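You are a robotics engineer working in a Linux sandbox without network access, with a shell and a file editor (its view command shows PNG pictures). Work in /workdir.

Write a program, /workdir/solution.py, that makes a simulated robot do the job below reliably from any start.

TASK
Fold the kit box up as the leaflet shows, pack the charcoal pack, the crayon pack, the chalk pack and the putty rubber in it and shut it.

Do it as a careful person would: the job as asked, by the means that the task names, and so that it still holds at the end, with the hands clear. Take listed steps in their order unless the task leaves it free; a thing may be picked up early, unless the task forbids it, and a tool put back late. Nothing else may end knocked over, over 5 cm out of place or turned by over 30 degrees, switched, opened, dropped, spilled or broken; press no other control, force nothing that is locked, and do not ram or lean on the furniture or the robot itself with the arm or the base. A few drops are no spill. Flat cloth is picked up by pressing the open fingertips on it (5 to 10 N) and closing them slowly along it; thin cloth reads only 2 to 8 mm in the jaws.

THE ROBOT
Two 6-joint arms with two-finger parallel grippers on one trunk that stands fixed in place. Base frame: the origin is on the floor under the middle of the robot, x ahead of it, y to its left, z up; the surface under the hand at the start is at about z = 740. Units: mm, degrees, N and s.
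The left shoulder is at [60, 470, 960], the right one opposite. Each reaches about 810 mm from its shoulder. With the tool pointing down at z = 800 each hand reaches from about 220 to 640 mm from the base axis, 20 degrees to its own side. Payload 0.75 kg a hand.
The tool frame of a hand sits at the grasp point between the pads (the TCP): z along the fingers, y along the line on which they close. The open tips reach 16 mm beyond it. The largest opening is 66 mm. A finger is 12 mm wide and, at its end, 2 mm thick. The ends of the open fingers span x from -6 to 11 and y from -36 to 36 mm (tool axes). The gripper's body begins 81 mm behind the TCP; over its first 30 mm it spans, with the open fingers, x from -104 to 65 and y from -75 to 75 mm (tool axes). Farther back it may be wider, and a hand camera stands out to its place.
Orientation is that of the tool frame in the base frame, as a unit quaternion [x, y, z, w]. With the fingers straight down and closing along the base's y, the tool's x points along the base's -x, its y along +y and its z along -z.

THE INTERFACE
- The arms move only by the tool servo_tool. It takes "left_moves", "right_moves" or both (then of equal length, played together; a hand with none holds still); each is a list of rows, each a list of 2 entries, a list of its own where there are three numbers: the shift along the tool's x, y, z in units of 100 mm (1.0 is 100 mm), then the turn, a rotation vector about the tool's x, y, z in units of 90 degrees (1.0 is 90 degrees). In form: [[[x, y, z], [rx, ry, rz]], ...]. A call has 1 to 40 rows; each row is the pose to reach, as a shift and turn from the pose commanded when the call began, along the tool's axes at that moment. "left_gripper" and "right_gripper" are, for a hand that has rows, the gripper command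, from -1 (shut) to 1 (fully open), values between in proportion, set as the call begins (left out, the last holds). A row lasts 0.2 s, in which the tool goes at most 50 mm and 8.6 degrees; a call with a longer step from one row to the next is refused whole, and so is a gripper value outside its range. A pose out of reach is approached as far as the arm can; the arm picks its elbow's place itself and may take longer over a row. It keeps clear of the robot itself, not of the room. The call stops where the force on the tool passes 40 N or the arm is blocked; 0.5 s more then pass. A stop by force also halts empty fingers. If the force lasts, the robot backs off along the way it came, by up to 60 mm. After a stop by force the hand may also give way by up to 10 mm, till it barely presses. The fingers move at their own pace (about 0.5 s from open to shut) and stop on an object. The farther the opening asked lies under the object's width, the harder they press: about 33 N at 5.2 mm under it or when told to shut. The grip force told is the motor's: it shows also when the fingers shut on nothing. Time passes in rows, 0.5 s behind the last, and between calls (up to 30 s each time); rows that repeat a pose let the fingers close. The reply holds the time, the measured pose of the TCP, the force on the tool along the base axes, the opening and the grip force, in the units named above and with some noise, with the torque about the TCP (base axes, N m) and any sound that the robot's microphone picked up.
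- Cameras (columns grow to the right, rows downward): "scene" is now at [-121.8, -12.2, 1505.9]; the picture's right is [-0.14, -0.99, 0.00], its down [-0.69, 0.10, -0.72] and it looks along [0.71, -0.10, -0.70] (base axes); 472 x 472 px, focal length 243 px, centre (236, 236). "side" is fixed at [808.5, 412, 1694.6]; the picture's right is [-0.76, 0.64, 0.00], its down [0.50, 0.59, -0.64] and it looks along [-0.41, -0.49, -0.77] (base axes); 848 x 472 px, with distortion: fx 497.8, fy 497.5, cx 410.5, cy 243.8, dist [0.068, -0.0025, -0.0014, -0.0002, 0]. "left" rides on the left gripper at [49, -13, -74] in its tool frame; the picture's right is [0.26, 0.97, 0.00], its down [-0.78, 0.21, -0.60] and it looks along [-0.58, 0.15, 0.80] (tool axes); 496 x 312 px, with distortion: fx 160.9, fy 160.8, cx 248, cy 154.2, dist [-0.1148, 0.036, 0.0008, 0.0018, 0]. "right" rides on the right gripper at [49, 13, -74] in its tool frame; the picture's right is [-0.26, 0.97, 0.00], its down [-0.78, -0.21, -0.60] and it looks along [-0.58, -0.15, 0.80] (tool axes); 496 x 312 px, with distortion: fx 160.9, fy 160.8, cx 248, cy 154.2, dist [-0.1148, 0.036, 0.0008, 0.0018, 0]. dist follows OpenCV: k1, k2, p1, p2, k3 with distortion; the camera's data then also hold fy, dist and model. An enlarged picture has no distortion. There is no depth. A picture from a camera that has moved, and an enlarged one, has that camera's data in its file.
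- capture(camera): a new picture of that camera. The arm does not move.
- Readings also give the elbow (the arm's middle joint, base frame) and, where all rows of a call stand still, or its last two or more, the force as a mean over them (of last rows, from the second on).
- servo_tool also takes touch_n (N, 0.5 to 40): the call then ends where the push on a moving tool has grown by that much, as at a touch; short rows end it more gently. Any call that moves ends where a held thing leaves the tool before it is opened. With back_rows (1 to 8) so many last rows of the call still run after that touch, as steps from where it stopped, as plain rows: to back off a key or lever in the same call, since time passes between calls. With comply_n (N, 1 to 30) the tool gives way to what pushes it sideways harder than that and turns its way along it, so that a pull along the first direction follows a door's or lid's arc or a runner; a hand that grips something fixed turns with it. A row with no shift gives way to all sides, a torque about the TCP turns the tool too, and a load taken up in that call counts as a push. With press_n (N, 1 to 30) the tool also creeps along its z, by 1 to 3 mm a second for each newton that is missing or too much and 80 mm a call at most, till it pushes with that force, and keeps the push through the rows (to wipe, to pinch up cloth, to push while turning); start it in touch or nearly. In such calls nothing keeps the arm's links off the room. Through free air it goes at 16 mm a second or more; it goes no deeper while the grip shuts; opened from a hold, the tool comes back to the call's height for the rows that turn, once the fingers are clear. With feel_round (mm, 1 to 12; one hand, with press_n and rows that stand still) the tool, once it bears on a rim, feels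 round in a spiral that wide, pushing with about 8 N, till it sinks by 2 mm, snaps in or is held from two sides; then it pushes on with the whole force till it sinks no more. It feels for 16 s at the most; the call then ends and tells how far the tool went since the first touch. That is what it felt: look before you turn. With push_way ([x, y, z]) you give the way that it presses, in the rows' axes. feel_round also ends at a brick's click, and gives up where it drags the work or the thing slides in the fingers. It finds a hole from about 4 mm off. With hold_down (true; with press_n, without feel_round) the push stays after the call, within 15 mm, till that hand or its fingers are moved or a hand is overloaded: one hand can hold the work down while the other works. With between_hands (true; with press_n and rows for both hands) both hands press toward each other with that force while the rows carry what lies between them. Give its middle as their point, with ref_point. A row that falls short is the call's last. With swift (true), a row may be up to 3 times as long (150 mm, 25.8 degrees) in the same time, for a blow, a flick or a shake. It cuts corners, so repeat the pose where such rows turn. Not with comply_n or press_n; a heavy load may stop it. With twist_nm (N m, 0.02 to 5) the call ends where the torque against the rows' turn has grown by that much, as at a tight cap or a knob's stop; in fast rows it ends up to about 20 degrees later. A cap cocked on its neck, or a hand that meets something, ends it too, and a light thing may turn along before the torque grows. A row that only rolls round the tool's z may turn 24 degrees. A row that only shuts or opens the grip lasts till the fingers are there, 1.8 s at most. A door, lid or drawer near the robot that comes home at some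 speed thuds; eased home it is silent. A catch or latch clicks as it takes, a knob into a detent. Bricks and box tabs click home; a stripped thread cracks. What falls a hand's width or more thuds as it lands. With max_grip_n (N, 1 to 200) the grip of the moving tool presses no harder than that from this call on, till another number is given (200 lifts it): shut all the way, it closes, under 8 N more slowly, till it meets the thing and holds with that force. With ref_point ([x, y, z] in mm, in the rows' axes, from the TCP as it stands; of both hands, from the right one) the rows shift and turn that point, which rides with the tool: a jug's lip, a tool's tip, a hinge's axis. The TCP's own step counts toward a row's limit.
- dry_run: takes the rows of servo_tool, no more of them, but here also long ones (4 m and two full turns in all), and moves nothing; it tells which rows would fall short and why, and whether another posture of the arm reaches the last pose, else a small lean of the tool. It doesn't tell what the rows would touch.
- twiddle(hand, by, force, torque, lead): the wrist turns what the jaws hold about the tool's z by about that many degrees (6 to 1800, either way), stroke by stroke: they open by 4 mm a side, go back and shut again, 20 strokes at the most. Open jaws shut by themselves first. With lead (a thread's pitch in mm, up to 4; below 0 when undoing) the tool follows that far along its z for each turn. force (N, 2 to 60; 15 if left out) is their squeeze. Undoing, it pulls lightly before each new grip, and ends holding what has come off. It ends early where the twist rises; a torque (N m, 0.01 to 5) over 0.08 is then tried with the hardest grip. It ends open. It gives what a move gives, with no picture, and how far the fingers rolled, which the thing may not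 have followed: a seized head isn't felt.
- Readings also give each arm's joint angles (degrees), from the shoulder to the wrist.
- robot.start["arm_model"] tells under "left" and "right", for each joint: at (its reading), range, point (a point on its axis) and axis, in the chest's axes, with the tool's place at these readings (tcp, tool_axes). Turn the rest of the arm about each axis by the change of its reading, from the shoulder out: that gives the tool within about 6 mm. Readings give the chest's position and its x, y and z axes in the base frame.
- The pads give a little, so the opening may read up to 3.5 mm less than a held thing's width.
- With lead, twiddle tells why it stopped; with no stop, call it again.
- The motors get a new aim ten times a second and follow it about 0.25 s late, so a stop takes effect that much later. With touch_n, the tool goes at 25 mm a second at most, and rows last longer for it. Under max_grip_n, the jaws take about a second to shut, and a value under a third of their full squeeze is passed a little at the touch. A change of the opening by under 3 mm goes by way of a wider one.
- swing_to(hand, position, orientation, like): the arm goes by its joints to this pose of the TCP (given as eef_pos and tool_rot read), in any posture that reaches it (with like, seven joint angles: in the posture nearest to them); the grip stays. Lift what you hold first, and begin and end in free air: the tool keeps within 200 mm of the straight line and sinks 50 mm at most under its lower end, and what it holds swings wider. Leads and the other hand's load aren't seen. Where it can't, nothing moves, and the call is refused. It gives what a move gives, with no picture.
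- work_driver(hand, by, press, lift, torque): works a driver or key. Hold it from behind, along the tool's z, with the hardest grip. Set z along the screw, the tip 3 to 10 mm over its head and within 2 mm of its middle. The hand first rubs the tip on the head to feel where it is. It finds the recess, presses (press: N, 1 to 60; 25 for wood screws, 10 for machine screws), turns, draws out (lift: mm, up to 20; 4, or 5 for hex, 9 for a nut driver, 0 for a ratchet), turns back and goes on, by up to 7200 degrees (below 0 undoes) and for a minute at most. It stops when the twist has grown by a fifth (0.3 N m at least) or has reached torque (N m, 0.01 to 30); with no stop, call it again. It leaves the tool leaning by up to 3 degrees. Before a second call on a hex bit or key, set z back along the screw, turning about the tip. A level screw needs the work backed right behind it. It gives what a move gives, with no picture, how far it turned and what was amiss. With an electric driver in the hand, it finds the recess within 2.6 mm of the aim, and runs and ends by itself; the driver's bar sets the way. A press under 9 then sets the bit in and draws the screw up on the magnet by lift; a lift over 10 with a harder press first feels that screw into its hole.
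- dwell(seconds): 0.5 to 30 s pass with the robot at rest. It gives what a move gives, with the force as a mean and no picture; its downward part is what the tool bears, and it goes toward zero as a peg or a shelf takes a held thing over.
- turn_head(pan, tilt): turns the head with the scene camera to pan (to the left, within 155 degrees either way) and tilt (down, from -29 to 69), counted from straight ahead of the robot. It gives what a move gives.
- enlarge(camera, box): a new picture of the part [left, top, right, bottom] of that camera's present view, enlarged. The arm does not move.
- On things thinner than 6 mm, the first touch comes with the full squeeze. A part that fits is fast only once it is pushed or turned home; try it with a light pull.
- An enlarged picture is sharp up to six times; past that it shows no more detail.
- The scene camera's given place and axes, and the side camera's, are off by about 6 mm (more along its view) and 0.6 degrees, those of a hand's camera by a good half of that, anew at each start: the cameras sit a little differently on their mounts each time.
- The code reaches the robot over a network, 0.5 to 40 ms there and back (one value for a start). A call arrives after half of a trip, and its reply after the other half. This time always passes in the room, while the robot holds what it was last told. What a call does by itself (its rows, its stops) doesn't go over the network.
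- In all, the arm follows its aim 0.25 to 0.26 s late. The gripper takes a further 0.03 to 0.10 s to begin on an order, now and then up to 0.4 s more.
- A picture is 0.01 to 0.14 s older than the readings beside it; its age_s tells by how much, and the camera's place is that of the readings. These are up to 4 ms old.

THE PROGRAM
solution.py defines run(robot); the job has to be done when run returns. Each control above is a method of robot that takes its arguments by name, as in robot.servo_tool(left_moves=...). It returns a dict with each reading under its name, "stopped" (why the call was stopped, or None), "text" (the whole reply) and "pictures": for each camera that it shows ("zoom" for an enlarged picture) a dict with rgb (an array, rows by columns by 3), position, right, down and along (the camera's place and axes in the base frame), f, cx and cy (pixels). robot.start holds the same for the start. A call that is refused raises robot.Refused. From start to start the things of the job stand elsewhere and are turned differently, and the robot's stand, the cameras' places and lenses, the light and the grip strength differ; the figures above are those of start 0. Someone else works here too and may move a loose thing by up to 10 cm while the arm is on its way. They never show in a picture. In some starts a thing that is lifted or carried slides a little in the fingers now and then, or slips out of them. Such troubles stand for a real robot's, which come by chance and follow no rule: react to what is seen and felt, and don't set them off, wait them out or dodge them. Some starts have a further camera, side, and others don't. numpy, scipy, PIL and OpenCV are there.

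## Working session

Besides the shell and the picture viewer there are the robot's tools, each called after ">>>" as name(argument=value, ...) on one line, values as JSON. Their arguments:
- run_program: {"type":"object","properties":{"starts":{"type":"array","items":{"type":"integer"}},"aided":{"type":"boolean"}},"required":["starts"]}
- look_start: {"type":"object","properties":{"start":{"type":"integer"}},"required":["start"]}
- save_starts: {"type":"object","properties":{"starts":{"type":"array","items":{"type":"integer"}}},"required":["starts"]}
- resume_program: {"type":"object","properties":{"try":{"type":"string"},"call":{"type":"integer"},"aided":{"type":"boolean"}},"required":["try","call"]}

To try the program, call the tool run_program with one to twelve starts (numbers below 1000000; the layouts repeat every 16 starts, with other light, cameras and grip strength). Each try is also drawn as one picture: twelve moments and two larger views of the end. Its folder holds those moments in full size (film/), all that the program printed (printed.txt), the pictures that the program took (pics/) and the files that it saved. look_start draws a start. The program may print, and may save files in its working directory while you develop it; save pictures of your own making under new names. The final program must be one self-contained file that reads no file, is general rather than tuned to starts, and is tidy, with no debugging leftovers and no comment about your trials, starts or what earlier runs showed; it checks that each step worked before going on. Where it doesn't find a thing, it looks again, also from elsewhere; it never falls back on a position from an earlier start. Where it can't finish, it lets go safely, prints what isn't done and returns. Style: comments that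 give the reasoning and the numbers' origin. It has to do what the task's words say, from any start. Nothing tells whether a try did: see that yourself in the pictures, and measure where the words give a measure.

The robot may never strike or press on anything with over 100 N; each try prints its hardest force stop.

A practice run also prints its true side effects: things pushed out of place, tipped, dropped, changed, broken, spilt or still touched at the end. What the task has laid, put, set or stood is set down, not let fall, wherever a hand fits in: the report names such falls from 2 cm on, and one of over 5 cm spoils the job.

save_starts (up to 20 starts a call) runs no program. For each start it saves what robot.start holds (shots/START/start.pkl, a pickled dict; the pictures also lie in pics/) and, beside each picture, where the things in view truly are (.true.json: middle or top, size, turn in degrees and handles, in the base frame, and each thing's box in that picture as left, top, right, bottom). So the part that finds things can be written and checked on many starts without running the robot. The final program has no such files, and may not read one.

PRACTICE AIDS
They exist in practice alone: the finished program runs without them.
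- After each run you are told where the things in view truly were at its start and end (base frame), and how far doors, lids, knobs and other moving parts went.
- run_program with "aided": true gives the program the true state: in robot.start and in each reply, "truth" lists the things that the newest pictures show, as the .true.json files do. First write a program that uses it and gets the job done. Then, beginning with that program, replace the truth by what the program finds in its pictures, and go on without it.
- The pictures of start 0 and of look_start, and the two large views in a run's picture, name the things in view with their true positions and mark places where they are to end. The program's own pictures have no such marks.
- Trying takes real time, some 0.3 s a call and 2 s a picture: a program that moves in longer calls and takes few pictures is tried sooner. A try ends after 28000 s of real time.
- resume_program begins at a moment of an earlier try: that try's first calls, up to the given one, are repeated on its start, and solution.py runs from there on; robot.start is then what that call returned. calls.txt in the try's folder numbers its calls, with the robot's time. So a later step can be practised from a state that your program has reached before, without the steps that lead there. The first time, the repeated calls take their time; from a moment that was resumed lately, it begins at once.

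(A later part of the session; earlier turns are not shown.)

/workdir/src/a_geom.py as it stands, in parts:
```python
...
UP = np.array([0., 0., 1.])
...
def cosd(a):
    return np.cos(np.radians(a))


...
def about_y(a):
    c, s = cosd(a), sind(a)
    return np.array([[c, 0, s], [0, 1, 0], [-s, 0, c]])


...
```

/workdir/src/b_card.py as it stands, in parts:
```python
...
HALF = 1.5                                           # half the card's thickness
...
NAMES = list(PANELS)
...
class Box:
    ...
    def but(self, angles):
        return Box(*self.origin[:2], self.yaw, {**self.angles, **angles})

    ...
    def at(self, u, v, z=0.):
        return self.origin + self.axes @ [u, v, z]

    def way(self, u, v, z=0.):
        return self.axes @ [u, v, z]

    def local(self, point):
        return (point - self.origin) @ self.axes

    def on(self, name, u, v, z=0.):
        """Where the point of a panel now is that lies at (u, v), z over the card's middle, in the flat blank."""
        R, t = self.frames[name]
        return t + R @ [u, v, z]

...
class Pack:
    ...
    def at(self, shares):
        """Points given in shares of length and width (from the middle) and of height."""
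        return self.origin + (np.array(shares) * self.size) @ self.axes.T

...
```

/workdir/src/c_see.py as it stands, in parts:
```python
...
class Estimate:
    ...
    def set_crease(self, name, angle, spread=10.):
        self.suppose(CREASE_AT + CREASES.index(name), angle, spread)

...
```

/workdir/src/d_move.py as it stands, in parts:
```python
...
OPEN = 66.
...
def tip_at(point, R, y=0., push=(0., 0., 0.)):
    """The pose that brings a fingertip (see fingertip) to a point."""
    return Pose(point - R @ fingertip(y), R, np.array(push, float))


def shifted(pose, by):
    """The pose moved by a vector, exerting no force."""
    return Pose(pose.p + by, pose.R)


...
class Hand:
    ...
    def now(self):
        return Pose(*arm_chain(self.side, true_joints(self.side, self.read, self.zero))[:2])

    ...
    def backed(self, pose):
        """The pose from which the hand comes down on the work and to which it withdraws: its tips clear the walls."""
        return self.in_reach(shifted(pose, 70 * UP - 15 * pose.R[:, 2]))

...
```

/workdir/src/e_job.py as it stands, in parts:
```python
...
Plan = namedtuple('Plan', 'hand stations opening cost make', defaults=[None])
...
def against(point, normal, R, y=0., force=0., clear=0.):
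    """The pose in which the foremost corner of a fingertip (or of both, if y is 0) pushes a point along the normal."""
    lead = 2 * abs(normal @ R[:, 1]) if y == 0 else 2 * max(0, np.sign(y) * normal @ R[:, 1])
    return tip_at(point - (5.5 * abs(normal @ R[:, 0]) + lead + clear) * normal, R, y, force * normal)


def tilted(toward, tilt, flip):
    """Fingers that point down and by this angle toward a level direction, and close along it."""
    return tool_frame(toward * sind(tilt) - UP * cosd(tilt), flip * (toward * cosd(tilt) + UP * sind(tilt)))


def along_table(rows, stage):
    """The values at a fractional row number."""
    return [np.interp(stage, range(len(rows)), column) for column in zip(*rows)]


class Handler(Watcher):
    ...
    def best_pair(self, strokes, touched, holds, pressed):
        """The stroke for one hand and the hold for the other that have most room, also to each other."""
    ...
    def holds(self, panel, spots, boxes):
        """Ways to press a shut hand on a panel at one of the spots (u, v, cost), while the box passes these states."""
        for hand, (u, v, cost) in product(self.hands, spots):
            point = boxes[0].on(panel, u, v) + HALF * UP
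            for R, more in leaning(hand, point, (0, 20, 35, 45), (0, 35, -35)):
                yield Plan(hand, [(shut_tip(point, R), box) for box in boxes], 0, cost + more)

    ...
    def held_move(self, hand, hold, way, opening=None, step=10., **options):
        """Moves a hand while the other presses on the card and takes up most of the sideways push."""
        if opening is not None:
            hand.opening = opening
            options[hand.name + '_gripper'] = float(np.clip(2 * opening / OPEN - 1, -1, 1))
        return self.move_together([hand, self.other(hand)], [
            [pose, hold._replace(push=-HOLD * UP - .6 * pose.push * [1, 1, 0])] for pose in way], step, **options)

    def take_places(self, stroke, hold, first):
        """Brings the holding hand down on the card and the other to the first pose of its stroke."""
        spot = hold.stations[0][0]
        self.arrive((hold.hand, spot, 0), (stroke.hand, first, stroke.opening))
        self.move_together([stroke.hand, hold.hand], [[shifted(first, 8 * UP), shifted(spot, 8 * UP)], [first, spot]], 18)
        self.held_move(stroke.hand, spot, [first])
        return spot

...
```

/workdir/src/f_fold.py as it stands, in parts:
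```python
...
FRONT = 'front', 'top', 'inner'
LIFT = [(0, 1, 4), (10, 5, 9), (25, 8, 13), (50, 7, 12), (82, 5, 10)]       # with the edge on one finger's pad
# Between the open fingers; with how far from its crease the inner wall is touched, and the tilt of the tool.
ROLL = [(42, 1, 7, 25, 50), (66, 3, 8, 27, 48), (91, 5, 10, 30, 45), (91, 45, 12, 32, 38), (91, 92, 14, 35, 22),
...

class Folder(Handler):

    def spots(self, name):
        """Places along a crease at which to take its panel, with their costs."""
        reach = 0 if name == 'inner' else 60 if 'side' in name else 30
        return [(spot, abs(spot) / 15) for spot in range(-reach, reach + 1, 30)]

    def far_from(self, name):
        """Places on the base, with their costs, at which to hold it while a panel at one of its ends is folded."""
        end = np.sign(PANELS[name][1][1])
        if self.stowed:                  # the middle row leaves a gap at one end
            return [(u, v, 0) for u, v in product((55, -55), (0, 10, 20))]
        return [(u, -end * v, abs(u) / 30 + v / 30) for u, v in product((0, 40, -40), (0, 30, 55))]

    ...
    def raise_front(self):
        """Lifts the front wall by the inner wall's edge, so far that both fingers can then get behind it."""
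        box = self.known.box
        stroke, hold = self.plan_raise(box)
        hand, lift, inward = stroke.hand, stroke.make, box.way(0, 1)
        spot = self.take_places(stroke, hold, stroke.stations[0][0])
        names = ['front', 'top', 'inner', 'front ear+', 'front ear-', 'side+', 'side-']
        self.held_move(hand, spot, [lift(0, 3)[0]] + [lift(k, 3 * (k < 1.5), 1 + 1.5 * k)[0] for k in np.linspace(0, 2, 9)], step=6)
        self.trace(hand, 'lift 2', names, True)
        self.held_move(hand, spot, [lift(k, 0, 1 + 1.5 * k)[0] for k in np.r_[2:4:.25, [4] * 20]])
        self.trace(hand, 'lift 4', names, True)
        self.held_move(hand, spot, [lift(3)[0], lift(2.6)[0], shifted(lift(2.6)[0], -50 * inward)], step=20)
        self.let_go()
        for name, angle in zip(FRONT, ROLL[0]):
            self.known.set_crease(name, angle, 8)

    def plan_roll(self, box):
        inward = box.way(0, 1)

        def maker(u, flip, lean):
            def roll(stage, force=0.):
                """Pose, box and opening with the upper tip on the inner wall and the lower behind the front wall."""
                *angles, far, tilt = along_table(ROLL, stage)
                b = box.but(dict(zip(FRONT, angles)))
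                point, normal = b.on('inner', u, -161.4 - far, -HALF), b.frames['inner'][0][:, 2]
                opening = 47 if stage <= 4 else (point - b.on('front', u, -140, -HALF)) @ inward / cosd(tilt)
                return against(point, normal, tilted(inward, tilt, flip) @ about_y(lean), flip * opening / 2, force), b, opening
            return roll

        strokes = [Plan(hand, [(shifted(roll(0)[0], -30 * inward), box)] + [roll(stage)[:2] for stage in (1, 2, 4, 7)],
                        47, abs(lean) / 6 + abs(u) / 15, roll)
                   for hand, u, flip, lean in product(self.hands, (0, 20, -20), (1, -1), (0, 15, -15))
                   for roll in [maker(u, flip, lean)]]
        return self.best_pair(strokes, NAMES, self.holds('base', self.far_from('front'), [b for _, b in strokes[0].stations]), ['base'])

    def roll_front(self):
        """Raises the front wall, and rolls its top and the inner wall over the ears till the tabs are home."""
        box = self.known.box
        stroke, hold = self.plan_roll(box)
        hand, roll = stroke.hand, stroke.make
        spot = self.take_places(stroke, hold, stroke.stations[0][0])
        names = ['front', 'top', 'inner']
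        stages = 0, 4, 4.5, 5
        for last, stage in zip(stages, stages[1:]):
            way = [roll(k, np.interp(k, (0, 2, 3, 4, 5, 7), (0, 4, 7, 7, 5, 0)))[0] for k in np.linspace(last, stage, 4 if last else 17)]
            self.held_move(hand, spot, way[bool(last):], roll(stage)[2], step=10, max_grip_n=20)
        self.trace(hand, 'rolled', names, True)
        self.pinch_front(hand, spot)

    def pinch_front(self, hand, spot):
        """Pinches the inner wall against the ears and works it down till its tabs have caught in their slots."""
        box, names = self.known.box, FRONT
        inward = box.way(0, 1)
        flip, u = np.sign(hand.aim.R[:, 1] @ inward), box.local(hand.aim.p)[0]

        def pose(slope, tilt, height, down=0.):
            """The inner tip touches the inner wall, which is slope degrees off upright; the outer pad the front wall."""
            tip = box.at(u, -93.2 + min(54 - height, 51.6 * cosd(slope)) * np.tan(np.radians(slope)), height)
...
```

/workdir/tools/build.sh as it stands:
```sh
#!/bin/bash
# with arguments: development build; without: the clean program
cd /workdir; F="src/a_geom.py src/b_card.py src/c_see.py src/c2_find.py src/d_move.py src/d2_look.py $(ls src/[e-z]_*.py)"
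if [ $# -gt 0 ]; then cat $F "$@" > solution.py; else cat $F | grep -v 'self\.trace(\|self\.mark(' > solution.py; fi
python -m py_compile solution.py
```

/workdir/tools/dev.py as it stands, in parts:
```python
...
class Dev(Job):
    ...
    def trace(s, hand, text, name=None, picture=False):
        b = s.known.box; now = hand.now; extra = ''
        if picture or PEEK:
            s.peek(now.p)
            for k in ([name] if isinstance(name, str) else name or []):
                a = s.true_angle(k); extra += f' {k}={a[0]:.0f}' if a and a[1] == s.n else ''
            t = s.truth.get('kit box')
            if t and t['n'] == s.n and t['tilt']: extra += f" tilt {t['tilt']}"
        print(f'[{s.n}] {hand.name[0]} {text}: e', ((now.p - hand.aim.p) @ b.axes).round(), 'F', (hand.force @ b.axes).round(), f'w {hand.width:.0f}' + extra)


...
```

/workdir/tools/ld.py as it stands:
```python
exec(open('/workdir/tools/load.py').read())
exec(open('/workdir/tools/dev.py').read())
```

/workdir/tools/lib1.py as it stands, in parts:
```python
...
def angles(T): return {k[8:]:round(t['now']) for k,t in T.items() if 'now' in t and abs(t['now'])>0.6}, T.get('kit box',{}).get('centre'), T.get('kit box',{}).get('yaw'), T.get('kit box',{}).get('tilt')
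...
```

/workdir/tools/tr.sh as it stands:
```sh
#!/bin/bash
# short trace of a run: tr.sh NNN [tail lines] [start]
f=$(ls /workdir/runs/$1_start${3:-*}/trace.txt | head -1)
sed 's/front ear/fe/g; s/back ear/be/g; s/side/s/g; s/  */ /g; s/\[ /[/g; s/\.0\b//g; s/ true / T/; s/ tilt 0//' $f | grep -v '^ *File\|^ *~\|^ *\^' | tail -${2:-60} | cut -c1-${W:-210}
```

```bash
cd /workdir; mkdir -p old/src_0410 && cp src/*.py old/src_0410/; python - <<'E'
import re
p='src/f_fold.py'; s=open(p).read()
a=s.index("# Between the open fingers; with how far"); b=s.index("class Folder")
s=s[:a]+'''# Under one fingertip; with how far from its crease the inner wall is touched, the tool's tilt, and the push.  The top
# has to press the ears down, and takes more load than the inner crease only as long as the tip is close to that.
ROLL = [(0, 1, 7, 13, 50, 0), (66, 3, 8, 13, 48, 3), (91, 5, 10, 13, 45, 6), (91, 45, 12, 12, 38, 14),
        (91, 94, 14, 12, 22, 16), (91, 80, 12, 33, 22, 3), (91, 95, 22, 35, 18, 7), (91, 95, 38, 37, 12, 5)]


'''+s[b:]
a=s.index("    def plan_roll"); b=s.index("    def pinch_front")
s=s[:a]+'''    def plan_roll(self, box):
        inward, start = box.way(0, 1), [box.angles[name] for name in FRONT]
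        table = [(*np.maximum(row[:3], np.minimum(start, (91, 60, 45) if i else 180)), *row[3:]) for i, row in enumerate(ROLL)]

        def maker(u, flip, lean):
            def roll(stage, more=0., clear=0.):
                """Pose, box and opening with the upper tip on the inner wall and the lower behind the front wall."""
                *angles, far, tilt, force = along_table(table, stage)
                b = box.but(dict(zip(FRONT, angles)))
                point, normal = b.on('inner', u, -161.4 - far, -HALF), b.frames['inner'][0][:, 2]
                opening = np.interp(stage, (2, 2.01, 4, 4.01, 6, 7), (34, 26, 26, 46, 46, 38))
                pose = against(point, normal, tilted(inward, tilt, flip) @ about_y(lean), flip * opening / 2, force + more, clear)
                # Once the inner wall is level, the push on it no longer holds the front wall up.
                return pose._replace(push=pose.push + np.interp(stage, (3, 4, 5, 6), (0, 7, 4, 0)) * inward), b, opening
            return roll

        strokes = [Plan(hand, [(shifted(first, -45 * first.R[:, 2]), box), (first, box)] + [roll(stage)[:2] for stage in (2, 4, 7)],
                        40, abs(lean) / 6 + abs(u) / 15, roll)
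                   for hand, u, flip, lean in product(self.hands, (0, 20, -20), (1, -1), (0, 15, -15))
                   for roll in [maker(u, flip, lean)] for first in [roll(0, 0, 20)[0]]]
        return self.best_pair(strokes, NAMES, self.holds('base', self.far_from('front'), [b for _, b in strokes[0].stations]), ['base'])

    def roll_front(self):
        """Raises the front wall, and rolls its top and the inner wall over the ears till the tabs are home."""
        stroke, hold = self.plan_roll(self.known.box)
        hand, roll = stroke.hand, stroke.make
        spot = self.take_places(stroke, hold, stroke.stations[0][0])

        def follow(stages, more=0.):
            self.held_move(hand, spot, [roll(stage, more)[0] for stage in stages], roll(stages[-1])[2], max_grip_n=200)

        self.held_move(hand, spot, [stroke.stations[1][0]], roll(0)[2], step=18)
        follow(np.linspace(0, 2, 8))
        self.trace(hand, 'upright', FRONT, True)
        follow(np.linspace(2.1, 4, 12))
        more, (pose, bent, _) = 0., roll(4)
        for _ in range(3):
            self.trace(hand, 'top by %.0f' % more, FRONT + ('front ear+', 'front ear-', 'side+', 'side-'), True)
            more = np.clip(more + (pose.p - hand.now.p) @ bent.frames['inner'][0][:, 2], -6, 8)
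            follow([4] * 7, more)
        self.trace(hand, 'top by %.0f' % more, FRONT, True)
        follow([4.5, 5, 5.5, 6])
        self.trace(hand, 'slid', FRONT, True)
        follow([6.5, 7])
        self.trace(hand, 'rolled', FRONT, True)
        self.pinch_front(hand, spot)

'''+s[b:]
s=s.replace("""        for name, angle in zip(FRONT, ROLL[0]):
            self.known.set_crease(name, angle, 8)""","""        for name, angle in zip(FRONT, (42, 1, 9)):
            self.known.set_crease(name, angle, 8)""")
open(p,'w').write(s)
p='tools/dev.py'; s=open(p).read()
s=s.replace("extra += f' {k}={a[0]:.0f}' if a and a[1] == s.n else ''","extra += f' {k}={a[0]:.{1 if k in FRONT else 0}f}' if a and a[1] == s.n else ''")
s=s.replace("f'w {hand.width:.0f}' + extra)","f'w {hand.width:.1f} g {s.grasp[hand.name]:.0f}' + extra)")
open(p,'w').write(s)
E
cat > tools/x1.py <<'E'
FIX = True
def pinch(s, hand, spot):
    box = s.known.box; inward = box.way(0, 1)
    flip, u = np.sign(hand.aim.R[:, 1] @ inward), box.local(hand.aim.p)[0]
    def pose(slope, tilt, height, down=0., out=0., wide=None):
        tip = box.at(u, -93.2 + min(54 - height, 51.6 * cosd(slope)) * np.tan(np.radians(slope)), height)
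        R = tilted(inward, tilt, flip)
        off = box.at(u, -103, 54.6 if tilt < -4 else height) - tip
        opening = wide or -flip * off @ R[:, 1] + .07 * min(off @ R[:, 2], 0)
        return tip_at(tip, R, flip * opening / 2, -down * UP - out * inward), opening
    first, opening = pose(30, -8, 10)
    s.held_move(hand, spot, [first], opening, step=8, max_grip_n=20)
    s.trace(hand, 'low', FRONT, True)
    s.held_move(hand, spot, [pose(slope, -8, 10, 0, 6)[0] for slope in (22, 15, 7, 0, 0, 0, 0, 0)], 0, max_grip_n=200)
    s.trace(hand, 'pinched', FRONT, True)
    s.held_move(hand, spot, [pose(0, -8, 10, 0, 12)[0]] * 2)
    s.held_move(hand, spot, [pose(0, -8, 10, 0, 12, 22)[0]] * 4, 22)
    s.trace(hand, 'one finger', FRONT, True)
    for down, out in ((6, 12), (12, 12), (12, 18), (18, 18), (8, 8), (4, 5), (12, 14), (20, 22)):
        s.held_move(hand, spot, [pose(0, -8, 10, down, out, 22)[0]] * 8)
        s.trace(hand, f'down {down} out {out}', FRONT, True)
    s.held_move(hand, spot, [pose(0, -4, 10, 0, 0, 22)[0]] * 3)
    s.held_move(hand, spot, [hand.aim] * 2 + [hand.backed(hand.aim)], OPEN, step=20)
    s.trace(hand, 'out', FRONT, True)
Dev.pinch_front = pinch

@quiet
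def run(robot):
    d = Dev(robot, ('072_start400', 354))
    d.roll_front()
E
tools/build.sh tools/dev.py tools/x1.py
```

```text
(no output)
```

>>> resume_program(try="072_start400", call=354, aided=true)

```text
start 400: the program ran to its end; ended at 784 s after 47 calls; force stops 0; side effects: kit box is still touched; picture: runs/073_start400/film.png
truly, at the start (base frame, mm): kit box middle [452.0, -152.0, 741.0], turned -159.0 degrees; charcoal pack middle [364.0, 344.0, 749.0], turned 132.0 degrees; kit box inside top [452.0, -154.0, 743.0], turned -159.0 degrees; crayon pack middle [479.0, 149.0, 748.0], turned 43.0 degrees; chalk pack middle [350.0, -507.0, 750.0], turned 50.0 degrees; putty rubber middle [405.0, -616.0, 749.0], turned -128.0 degrees; kit box right front ear middle [292.0, -76.0, 741.0], turned to -0.0 degrees (shut 90.0, open 0.0); kit box inner wall middle [386.0, 24.0, 741.0], turned to 0.0 degrees (shut 90.0, open 0.0); kit box wall top middle [396.0, -4.0, 741.0], turned to -0.0 degrees (shut 90.0, open 0.0); kit box front wall middle [407.0, -32.0, 741.0], turned to -0.0 degrees (shut 90.0, open 0.0); kit box right back ear middle [381.0, -315.0, 741.0], turned to 0.0 degrees (shut 90.0, open 0.0); kit box right lid wing middle [435.0, -430.0, 741.0], turned to 0.0 degrees (shut 90.0, open 0.0); kit box back wall middle [497.0, -272.0, 741.0], turned to -0.0 degrees (shut 90.0, open 0.0); kit box lid middle [540.0, -387.0, 741.0], turned to 0.0 degrees (shut 90.0, open 0.0); kit box right side middle [336.0, -195.0, 741.0], turned to 0.0 degrees (shut 90.0, open 0.0); kit box left front ear middle [522.0, 11.0, 741.0], turned to -0.0 degrees (shut 90.0, open 0.0)
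truly, at the end (base frame, mm): kit box middle [417.0, 38.0, 741.0], turned -174.0 degrees; charcoal pack middle [369.0, 440.0, 749.0], turned -180.0 degrees; kit box inside top [417.0, 37.0, 743.0], turned -174.0 degrees; crayon pack middle [553.0, 418.0, 748.0], turned 90.0 degrees; chalk pack middle [350.0, -507.0, 750.0], turned 50.0 degrees; putty rubber middle [405.0, -616.0, 749.0], turned -128.0 degrees; kit box inner wall middle [405.0, 145.0, 798.0], turned to 58.0 degrees (shut 90.0, open 0.0); kit box wall top middle [402.0, 171.0, 787.0], turned to 52.6 degrees (shut 90.0, open 0.0); kit box front wall middle [404.0, 156.0, 763.0], turned to 52.0 degrees (shut 90.0, open 0.0); kit box right back ear middle [360.0, -70.0, 769.0], turned to 83.4 degrees (shut 90.0, open 0.0); kit box back wall middle [430.0, -89.0, 742.0], turned to 0.1 degrees (shut 90.0, open 0.0); kit box left back ear middle [495.0, -56.0, 769.0], turned to 82.1 degrees (shut 90.0, open 0.0); kit box right side middle [320.0, 28.0, 768.0], turned to 88.6 degrees (shut 90.0, open 0.0); kit box left front ear middle [474.0, 145.0, 769.0], turned to 85.8 degrees (shut 90.0, open 0.0); kit box left side middle [513.0, 49.0, 768.0], turned to 88.0 degrees (shut 90.0, open 0.0); kit box right front ear middle [338.0, 131.0, 769.0], turned to 86.2 degrees (shut 90.0, open 0.0)
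truly, parts that move: kit box right front ear turns from 90 (shut) to 0 (open) degrees: -0 at the start, -40.2 to 145.3 on the way, 86.2 at the end; kit box inner wall turns from 90 (shut) to 0 (open) degrees: 0 at the start, 0 to 105.8 on the way, 58 at the end; kit box wall top turns from 90 (shut) to 0 (open) degrees: -0 at the start, -0 to 97.2 on the way, 52.6 at the end; kit box front wall turns from 90 (shut) to 0 (open) degrees: -0 at the start, -0.2 to 91.1 on the way, 52 at the end; kit box right back ear turns from 90 (shut) to 0 (open) degrees: 0 at the start, -40.1 to 144.3 on the way, 83.4 at the end; kit box right lid wing turns from 90 (shut) to 0 (open) degrees: 0 at the start, 0 to 0.4 on the way, 0.3 at the end; kit box back wall turns from 90 (shut) to 0 (open) degrees: -0 at the start, -0 to 0.2 on the way, 0.1 at the end; kit box lid turns from 90 (shut) to 0 (open) degrees: 0 at the start, 0 to 0 on the way, -0 at the end
```

```bash
cd /workdir; W=200 tools/tr.sh 073
```

```text
[358] confirm 0.4 276/348 92/100
[363] l upright: e [-1. -1. 1.] F [6. -8. 4.] w 33.5 g 0 front=90.5 top=5.1 inner=11
[365] l top by 0: e [-2. -2. 7.] F [10. -15. 22.] w 25.7 g 0 front=91.1 top=65.6 inner=24.6 fe+=99 fe-=105 s+=85 s-=86
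[367] l top by 6: e [-2. -2. 6.] F [5. -11. 26.] w 25.7 g 1 front=91 top=68.8 inner=24.6 fe+=99 fe-=104 s+=86 s-=86
[369] l top by 8: e [-2. -2. 5.] F [7. -11. 25.] w 26.2 g 2 front=90.9 top=71.7 inner=24.5 fe+=99 fe-=104 s+=87 s-=87
[371] l top by 8: e [-2. -2. 3.] F [4. -10. 24.] w 26.3 g 2 front=90.9 top=75.8 inner=24.5
[373] l slid: e [0. -2. -2.] F [6. -5. 5.] w 46.8 g 1 front=90.3 top=93.4 inner=26.4
[375] l rolled: e [-0. -1. 1.] F [6. -8. 7.] w 38.6 g 2 front=88.1 top=96.8 inner=34.4
[377] l low: e [-0. -0. 5.] F [9. -13. 6.] w 39.5 g 4 front=88.6 top=97.2 inner=48.4
[379] l pinched: e [-2. 3. 9.] F [-1. 3. -2.] w 15.5 g 18 front=90.4 top=71.4 inner=99.8
[382] l one finger: e [-2. 3. 8.] F [-8. 16. -0.] w 23.5 g 4 front=89.3 top=72.2 inner=100.6
[384] l down 6 out 12: e [-2. 2. 8.] F [-6. 14. 3.] w 23.5 g 4 front=89.3 top=72.1 inner=100.8
[386] l down 12 out 12: e [-2. 2. 8.] F [-9. 16. 7.] w 23.2 g 4 front=89.3 top=72.1 inner=101.1
[388] l down 12 out 18: e [-2. 2. 8.] F [-5. 15. 6.] w 24 g 5 front=89.3 top=71.9 inner=101.4
[390] l down 18 out 18: e [-2. 1. 7.] F [-8. 19. 10.] w 23.8 g 6 front=89.4 top=71.7 inner=101.8
[392] l down 8 out 8: e [-2. 1. 7.] F [-3. 8. 3.] w 23.3 g 4 front=89.4 top=71.4 inner=102.2
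[394] l down 4 out 5: e [-2. 1. 7.] F [-0. 4. -2.] w 22.4 g 2 front=89.4 top=71.3 inner=102.4
[396] l down 12 out 14: e [-2. 1. 7.] F [-1. 7. 5.] w 23.4 g 4 front=89.4 top=71.3 inner=102.5
[398] l down 20 out 22: e [-1. 0. 7.] F [-1. 11. 11.] w 23.9 g 5 front=89.4 top=71.2 inner=102.8
[401] l out: e [-2. -2. -0.] F [0. -0. -4.] w 65.6 g 0 front=52 top=52.6 inner=58
```

```bash
cd /workdir; cat > tools/x1.py <<'E'
FIX = True
def pinch(s, hand, spot):
    global HOLD
    HOLD = 25
    box = s.known.box; inward = box.way(0, 1)
    flip, u = np.sign(hand.aim.R[:, 1] @ inward), box.local(hand.aim.p)[0]
    def pose(v, height, tilt, wide, down=0., out=0.):
        R = tilted(inward, tilt, flip)
        return tip_at(box.at(u, v, height), R, flip * wide / 2, -down * UP - out * inward)
    s.held_move(hand, spot, [pose(-57, 18, 4, 52, 3, 3), pose(-60, 9, -6, 52, 2, 5), pose(-64, 3, -8, 52, 2, 6)], 52, step=6)
    s.trace(hand, 'on base', FRONT, True)
    s.held_move(hand, spot, [pose(-74, 3, -8, 52, 2, 9)] * 3, step=4)
    s.trace(hand, 'pushed', FRONT, True)
    s.held_move(hand, spot, [pose(-74, 3, -8, 34, 2, 9)] * 2, 34)
    s.trace(hand, 'closed', FRONT, True)
    s.held_move(hand, spot, [pose(v, 3 + (-74 - v) * .14, -8, v + 107.5, 0, 12) for v in (-80, -86, -92, -93.5, -93.5, -93.5, -93.5, -93.5)], 0)
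    s.trace(hand, 'pinched', FRONT, True)
    s.held_move(hand, spot, [pose(-93.5, 6, -8, 14, 0, 18)] * 2)
    s.held_move(hand, spot, [pose(-93.5, 6, -8, 24, 0, 18)] * 4, 24)
    s.trace(hand, 'one finger', FRONT, True)
    for height, down, out in ((6, 10, 22), (3, 14, 22), (16, -4, 7), (16, 0, 22), (16, 10, 22), (10, 14, 22), (3, 14, 22), (16, -4, 7), (16, 0, 22), (3, 14, 22)):
        s.held_move(hand, spot, [pose(-93.5, height, -8, 24, down, out)] * 6, step=3)
        s.trace(hand, f'z {height} down {down} out {out}', FRONT, True)
    s.held_move(hand, spot, [pose(-93.5, 5, -4, 24)] * 3)
    s.trace(hand, 'eased', FRONT, True)
    s.held_move(hand, spot, [hand.aim] * 2 + [hand.backed(hand.aim)], OPEN, step=20)
    s.trace(hand, 'out', FRONT, True)
Dev.pinch_front = pinch

@quiet
def run(robot):
    d = Dev(robot, ('072_start400', 354))
    d.roll_front()
E
tools/build.sh tools/dev.py tools/x1.py
```

```text
(no output)
```

>>> resume_program(try="072_start400", call=354, aided=true)

```text
start 400: the program ran to its end; ended at 792 s after 57 calls; force stops 0; side effects: kit box is still touched; picture: runs/074_start400/film.png
truly, at the start (base frame, mm): kit box middle [452.0, -152.0, 741.0], turned -159.0 degrees; charcoal pack middle [364.0, 344.0, 749.0], turned 132.0 degrees; kit box inside top [452.0, -154.0, 743.0], turned -159.0 degrees; crayon pack middle [479.0, 149.0, 748.0], turned 43.0 degrees; chalk pack middle [350.0, -507.0, 750.0], turned 50.0 degrees; putty rubber middle [405.0, -616.0, 749.0], turned -128.0 degrees; kit box right front ear middle [292.0, -76.0, 741.0], turned to -0.0 degrees (shut 90.0, open 0.0); kit box inner wall middle [386.0, 24.0, 741.0], turned to 0.0 degrees (shut 90.0, open 0.0); kit box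 wall top middle [396.0, -4.0, 741.0], turned to -0.0 degrees (shut 90.0, open 0.0); kit box front wall middle [407.0, -32.0, 741.0], turned to -0.0 degrees (shut 90.0, open 0.0); kit box right back ear middle [381.0, -315.0, 741.0], turned to 0.0 degrees (shut 90.0, open 0.0); kit box right lid wing middle [435.0, -430.0, 741.0], turned to 0.0 degrees (shut 90.0, open 0.0); kit box back wall middle [497.0, -272.0, 741.0], turned to -0.0 degrees (shut 90.0, open 0.0); kit box lid middle [540.0, -387.0, 741.0], turned to 0.0 degrees (shut 90.0, open 0.0); kit box right side middle [336.0, -195.0, 741.0], turned to 0.0 degrees (shut 90.0, open 0.0); kit box left front ear middle [522.0, 11.0, 741.0], turned to -0.0 degrees (shut 90.0, open 0.0)
truly, at the end (base frame, mm): kit box middle [409.0, 48.0, 741.0], turned -174.0 degrees; charcoal pack middle [369.0, 440.0, 749.0], turned -180.0 degrees; kit box inside top [409.0, 46.0, 743.0], turned -174.0 degrees; crayon pack middle [553.0, 418.0, 748.0], turned 90.0 degrees; chalk pack middle [350.0, -507.0, 750.0], turned 50.0 degrees; putty rubber middle [405.0, -616.0, 749.0], turned -128.0 degrees; kit box inner wall middle [398.0, 155.0, 795.0], turned to 71.3 degrees (shut 90.0, open 0.0); kit box wall top middle [396.0, 181.0, 787.0], turned to 45.0 degrees (shut 90.0, open 0.0); kit box back wall middle [422.0, -80.0, 741.0], turned to 0.0 degrees (shut 90.0, open 0.0); kit box front wall middle [397.0, 165.0, 763.0], turned to 52.1 degrees (shut 90.0, open 0.0); kit box right back ear middle [352.0, -60.0, 769.0], turned to 83.2 degrees (shut 90.0, open 0.0); kit box left back ear middle [488.0, -47.0, 769.0], turned to 81.9 degrees (shut 90.0, open 0.0); kit box left front ear middle [467.0, 154.0, 769.0], turned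 to 85.7 degrees (shut 90.0, open 0.0); kit box right side middle [312.0, 38.0, 768.0], turned to 88.4 degrees (shut 90.0, open 0.0); kit box right front ear middle [332.0, 141.0, 769.0], turned to 86.1 degrees (shut 90.0, open 0.0); kit box left side middle [506.0, 58.0, 768.0], turned to 87.8 degrees (shut 90.0, open 0.0)
truly, parts that move: kit box right front ear turns from 90 (shut) to 0 (open) degrees: -0 at the start, -0 to 101.5 on the way, 86.1 at the end; kit box inner wall turns from 90 (shut) to 0 (open) degrees: 0 at the start, 0 to 121.8 on the way, 71.3 at the end; kit box wall top turns from 90 (shut) to 0 (open) degrees: -0 at the start, -0 to 98.1 on the way, 45 at the end; kit box front wall turns from 90 (shut) to 0 (open) degrees: -0 at the start, -0 to 91.2 on the way, 52.1 at the end; kit box right back ear turns from 90 (shut) to 0 (open) degrees: 0 at the start, 0 to 83.4 on the way, 83.2 at the end; kit box right lid wing turns from 90 (shut) to 0 (open) degrees: 0 at the start, 0 to 0.3 on the way, 0.3 at the end; kit box back wall turns from 90 (shut) to 0 (open) degrees: -0 at the start, -0 to 1.9 on the way, 0 at the end; kit box lid turns from 90 (shut) to 0 (open) degrees: 0 at the start, 0 to 0 on the way, -0 at the end
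```

```bash
cd /workdir; W=200 tools/tr.sh 074 | tail -n +7
```

```text
[373] l slid: e [-0. -2. -1.] F [6. -4. 6.] w 46.1 g 1 front=90.3 top=96.6 inner=22.5
[375] l rolled: e [0. -1. 2.] F [6. -8. 7.] w 37 g 2 front=90.4 top=98.1 inner=32.5
[377] l on base: e [0. 0. 1.] F [6. -5. 4.] w 52.9 g 2 front=89.8 top=97.4 inner=39.6
[379] l pushed: e [2. 5. 1.] F [-7. 20. -6.] w 54.4 g 6 front=88.3 top=96.4 inner=42.7
[381] l closed: e [2. -2. 1.] F [10. -12. 9.] w 39.9 g 21 front=90.5 top=78.3 inner=62.1
[383] l pinched: e [2. 1. -1.] F [-9. 20. -6.] w 31.7 g 20 front=88.1 top=38.3 inner=112.3
[386] l one finger: e [5. 4. -2.] F [-7. 26. -8.] w 31 g 20 front=88.2 top=37.1 inner=113.8
[388] l z 6 down 10 out 22: e [5. 3. -2.] F [-1. 17. -5.] w 30.7 g 20 front=88.2 top=37.1 inner=114
[390] l z 3 down 14 out 22: e [5. 3. 1.] F [7. 6. 16.] w 30.3 g 23 front=88.7 top=35.1 inner=116
[392] l z 16 down -4 out 7: e [6. 1. -7.] F [-5. 16. -15.] w 28.9 g 14 front=88.7 top=30 inner=121.8 tilt 2
[394] l z 16 down 0 out 22: e [6. 0. -7.] F [-2. 20. -12.] w 28.9 g 14 front=88.7 top=30.4 inner=121.5 tilt 2
[396] l z 16 down 10 out 22: e [8. -1. -8.] F [-6. 25. -7.] w 29 g 15 front=88.7 top=30.9 inner=121.2 tilt 2
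[398] l z 10 down 14 out 22: e [7. -3. -6.] F [2. 13. 16.] w 27.1 g 12 front=90 top=43.3 inner=114.6
[400] l z 3 down 14 out 22: e [7. -3. 1.] F [8. 5. 22.] w 27.4 g 10 front=90.1 top=43.4 inner=114.6
[402] l z 16 down -4 out 7: e [6. -3. -9.] F [-2. 9. -14.] w 26.5 g 9 front=89 top=43.4 inner=115.5 tilt 1
[404] l z 16 down 0 out 22: e [6. -4. -9.] F [-4. 18. -13.] w 26.5 g 10 front=89 top=43.5 inner=115.6 tilt 1
[406] l z 3 down 14 out 22: e [6. -4. 1.] F [6. 5. 21.] w 27 g 10 front=89.2 top=43.6 inner=115.4
STOP 407 stopped in row 7 (left hand): the held thing left the tool; the commanded pose is now the measured one ['run:2466', 'roll_front:1620', 'pinch:2457', 'held_move:1278', 'move_together:893']
[409] l eased: e [3. 3. 0.] F [4. 1. -2.] w 28.6 g 13 front=88 top=42.9 inner=110.1 tilt 1
[411] l out: e [-1. -2. -4.] F [1. -1. -5.] w 65.7 g 0 front=52.1 top=45 inner=71.3
```

```bash
cd /workdir; python - <<'E'
p='src/f_fold.py'; s=open(p).read()
s=s.replace("""(91, 95, 22, 35, 18, 7), (91, 95, 38, 37, 12, 5)]""","""(91, 95, 22, 35, 18, 7), (90, 96, 38, 38, 12, 8),
        (89, 96, 52, 41, 3, 9), (89, 96, 64, 44, -6, 11)]""")
s=s.replace("(34, 26, 26, 46, 46, 38)","(34, 26, 26, 46, 46, 40)")
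s=s.replace("""        follow([6.5, 7])
""","""        follow([6.5, 7])
        follow([7.5, 8, 8.5, 9, 9, 9])
""").replace("for stage in (2, 4, 7)]","for stage in (2, 4, 9)]")
open(p,'w').write(s)
p='tools/x1.py'; s=open(p).read()
a=s.index("    s.held_move(hand, spot, [pose(-57"); b=s.index("    s.held_move(hand, spot, [pose(-93.5, 6, -8, 14")
s=s[:a]+'''    s.held_move(hand, spot, [pose(-76, 4, -8, 40, 8, 8)] * 3, step=3)
    s.trace(hand, 'low', FRONT, True)
    s.held_move(hand, spot, [pose(v, 5, -8, v + 107.5, 2, 10) for v in (-76, -81, -87, -92, -93.5, -93.5, -93.5, -93.5, -93.5)], 0)
    s.trace(hand, 'pinched', FRONT, True)
'''+s[b:]
open(p,'w').write(s)
E
tools/build.sh tools/dev.py tools/x1.py
```

```text
(no output)
```

>>> resume_program(try="072_start400", call=354, aided=true)

```text
start 400: the program ran to its end; ended at 790 s after 53 calls; force stops 0; side effects: kit box is still touched; picture: runs/075_start400/film.png
truly, at the start (base frame, mm): kit box middle [452.0, -152.0, 741.0], turned -159.0 degrees; charcoal pack middle [364.0, 344.0, 749.0], turned 132.0 degrees; kit box inside top [452.0, -154.0, 743.0], turned -159.0 degrees; crayon pack middle [479.0, 149.0, 748.0], turned 43.0 degrees; chalk pack middle [350.0, -507.0, 750.0], turned 50.0 degrees; putty rubber middle [405.0, -616.0, 749.0], turned -128.0 degrees; kit box right front ear middle [292.0, -76.0, 741.0], turned to -0.0 degrees (shut 90.0, open 0.0); kit box inner wall middle [386.0, 24.0, 741.0], turned to 0.0 degrees (shut 90.0, open 0.0); kit box wall top middle [396.0, -4.0, 741.0], turned to -0.0 degrees (shut 90.0, open 0.0); kit box front wall middle [407.0, -32.0, 741.0], turned to -0.0 degrees (shut 90.0, open 0.0); kit box right back ear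 middle [381.0, -315.0, 741.0], turned to 0.0 degrees (shut 90.0, open 0.0); kit box right lid wing middle [435.0, -430.0, 741.0], turned to 0.0 degrees (shut 90.0, open 0.0); kit box back wall middle [497.0, -272.0, 741.0], turned to -0.0 degrees (shut 90.0, open 0.0); kit box lid middle [540.0, -387.0, 741.0], turned to 0.0 degrees (shut 90.0, open 0.0); kit box right side middle [336.0, -195.0, 741.0], turned to 0.0 degrees (shut 90.0, open 0.0); kit box left front ear middle [522.0, 11.0, 741.0], turned to -0.0 degrees (shut 90.0, open 0.0)
truly, at the end (base frame, mm): kit box middle [413.0, 41.0, 741.0], turned -173.0 degrees; charcoal pack middle [369.0, 440.0, 749.0], turned -180.0 degrees; kit box inside top [413.0, 39.0, 743.0], turned -173.0 degrees; crayon pack middle [553.0, 418.0, 748.0], turned 90.0 degrees; chalk pack middle [350.0, -507.0, 750.0], turned 50.0 degrees; putty rubber middle [405.0, -616.0, 749.0], turned -128.0 degrees; kit box wall top middle [401.0, 139.0, 795.0], turned to 81.9 degrees (shut 90.0, open 0.0); kit box inner wall middle [401.0, 135.0, 769.0], turned to 97.3 degrees (shut 90.0, open 0.0); kit box front wall middle [400.0, 142.0, 768.0], turned to 89.5 degrees (shut 90.0, open 0.0); kit box back wall middle [430.0, -86.0, 742.0], turned to 0.2 degrees (shut 90.0, open 0.0); kit box right back ear middle [359.0, -68.0, 768.0], turned to 83.3 degrees (shut 90.0, open 0.0); kit box left back ear middle [493.0, -52.0, 768.0], turned to 82.0 degrees (shut 90.0, open 0.0); kit box left front ear middle [467.0, 147.0, 768.0], turned to 89.6 degrees (shut 90.0, open 0.0); kit box right side middle [318.0, 29.0, 768.0], turned to 90.1 degrees (shut 90.0, open 0.0); kit box left side middle [509.0, 54.0, 768.0], turned to 90.1 degrees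 (shut 90.0, open 0.0); kit box right front ear middle [334.0, 130.0, 768.0], turned to 89.6 degrees (shut 90.0, open 0.0)
truly, parts that move: kit box right front ear turns from 90 (shut) to 0 (open) degrees: -0 at the start, -0 to 103 on the way, 89.6 at the end; kit box inner wall turns from 90 (shut) to 0 (open) degrees: 0 at the start, 0 to 110.6 on the way, 97.3 at the end; kit box wall top turns from 90 (shut) to 0 (open) degrees: -0 at the start, -0 to 98.2 on the way, 81.9 at the end; kit box front wall turns from 90 (shut) to 0 (open) degrees: -0 at the start, -0 to 91.3 on the way, 89.5 at the end; kit box right back ear turns from 90 (shut) to 0 (open) degrees: 0 at the start, 0 to 83.4 on the way, 83.3 at the end; kit box right lid wing turns from 90 (shut) to 0 (open) degrees: 0 at the start, 0 to 0.3 on the way, 0.3 at the end; kit box back wall turns from 90 (shut) to 0 (open) degrees: -0 at the start, -0 to 0.2 on the way, 0.2 at the end; kit box lid turns from 90 (shut) to 0 (open) degrees: 0 at the start, 0 to 0 on the way, -0 at the end
```

```bash
cd /workdir; W=200 tools/tr.sh 075 | tail -n +7
```

```text
[373] l slid: e [-1. -2. -1.] F [5. -4. 6.] w 46.1 g 1 front=90.4 top=96.7 inner=22
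[376] l rolled: e [-1. -1. 2.] F [5. -3. 8.] w 40.9 g 1 front=90.4 top=97.9 inner=59.4
[378] l low: e [1. -2. -1.] F [6. -5. 10.] w 40.4 g 0 front=88.9 top=96.8 inner=62.5
[380] l pinched: e [-0. -1. 0.] F [-7. 15. -3.] w 9.8 g 24 front=90.5 top=69.5 inner=110.5
[383] l one finger: e [-0. -4. -2.] F [-9. 17. -5.] w 25.5 g 4 front=89.9 top=71.3 inner=108.8
[385] l z 6 down 10 out 22: e [-0. -4. -2.] F [-5. 14. -2.] w 26.3 g 6 front=89.9 top=72 inner=108.2
[387] l z 3 down 14 out 22: e [-0. -4. 1.] F [1. 8. 18.] w 25.7 g 4 front=89.8 top=73.8 inner=106.4
[389] l z 16 down -4 out 7: e [1. -3. -2.] F [-4. 8. -7.] w 24.1 g 1 front=89.7 top=76.1 inner=102.9
[391] l z 16 down 0 out 22: e [1. -5. -1.] F [-5. 17. -6.] w 25.8 g 6 front=89.7 top=77.4 inner=102.9
[393] l z 16 down 10 out 22: e [1. -6. -1.] F [-4. 14. -1.] w 26 g 6 front=89.7 top=77.5 inner=102.8
TEXT 394 ['heard: click, click']
[395] l z 10 down 14 out 22: e [3. -6. -6.] F [3. 7. 12.] w 25.7 g 5 front=89.6 top=81.6 inner=98.8
[397] l z 3 down 14 out 22: e [3. -5. 0.] F [4. 7. 22.] w 24.6 g 2 front=89.6 top=81.6 inner=98.8
[399] l z 16 down -4 out 7: e [2. -4. -3.] F [-1. 5. -6.] w 24.1 g 1 front=89.6 top=81.1 inner=98.8
[401] l z 16 down 0 out 22: e [2. -6. -2.] F [-7. 18. -6.] w 26 g 5 front=89.6 top=81.2 inner=99.2
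[403] l z 3 down 14 out 22: e [2. -5. 1.] F [4. 6. 19.] w 25.1 g 3 front=89.6 top=82.1 inner=98.3
[405] l eased: e [1. -1. -1.] F [-7. 10. -5.] w 23.5 g 0 front=89.5 top=81.9 inner=97.3
[407] l out: e [-1. -1. -0.] F [-1. -1. -5.] w 66.1 g 0 front=89.5 top=81.9 inner=97.3
```

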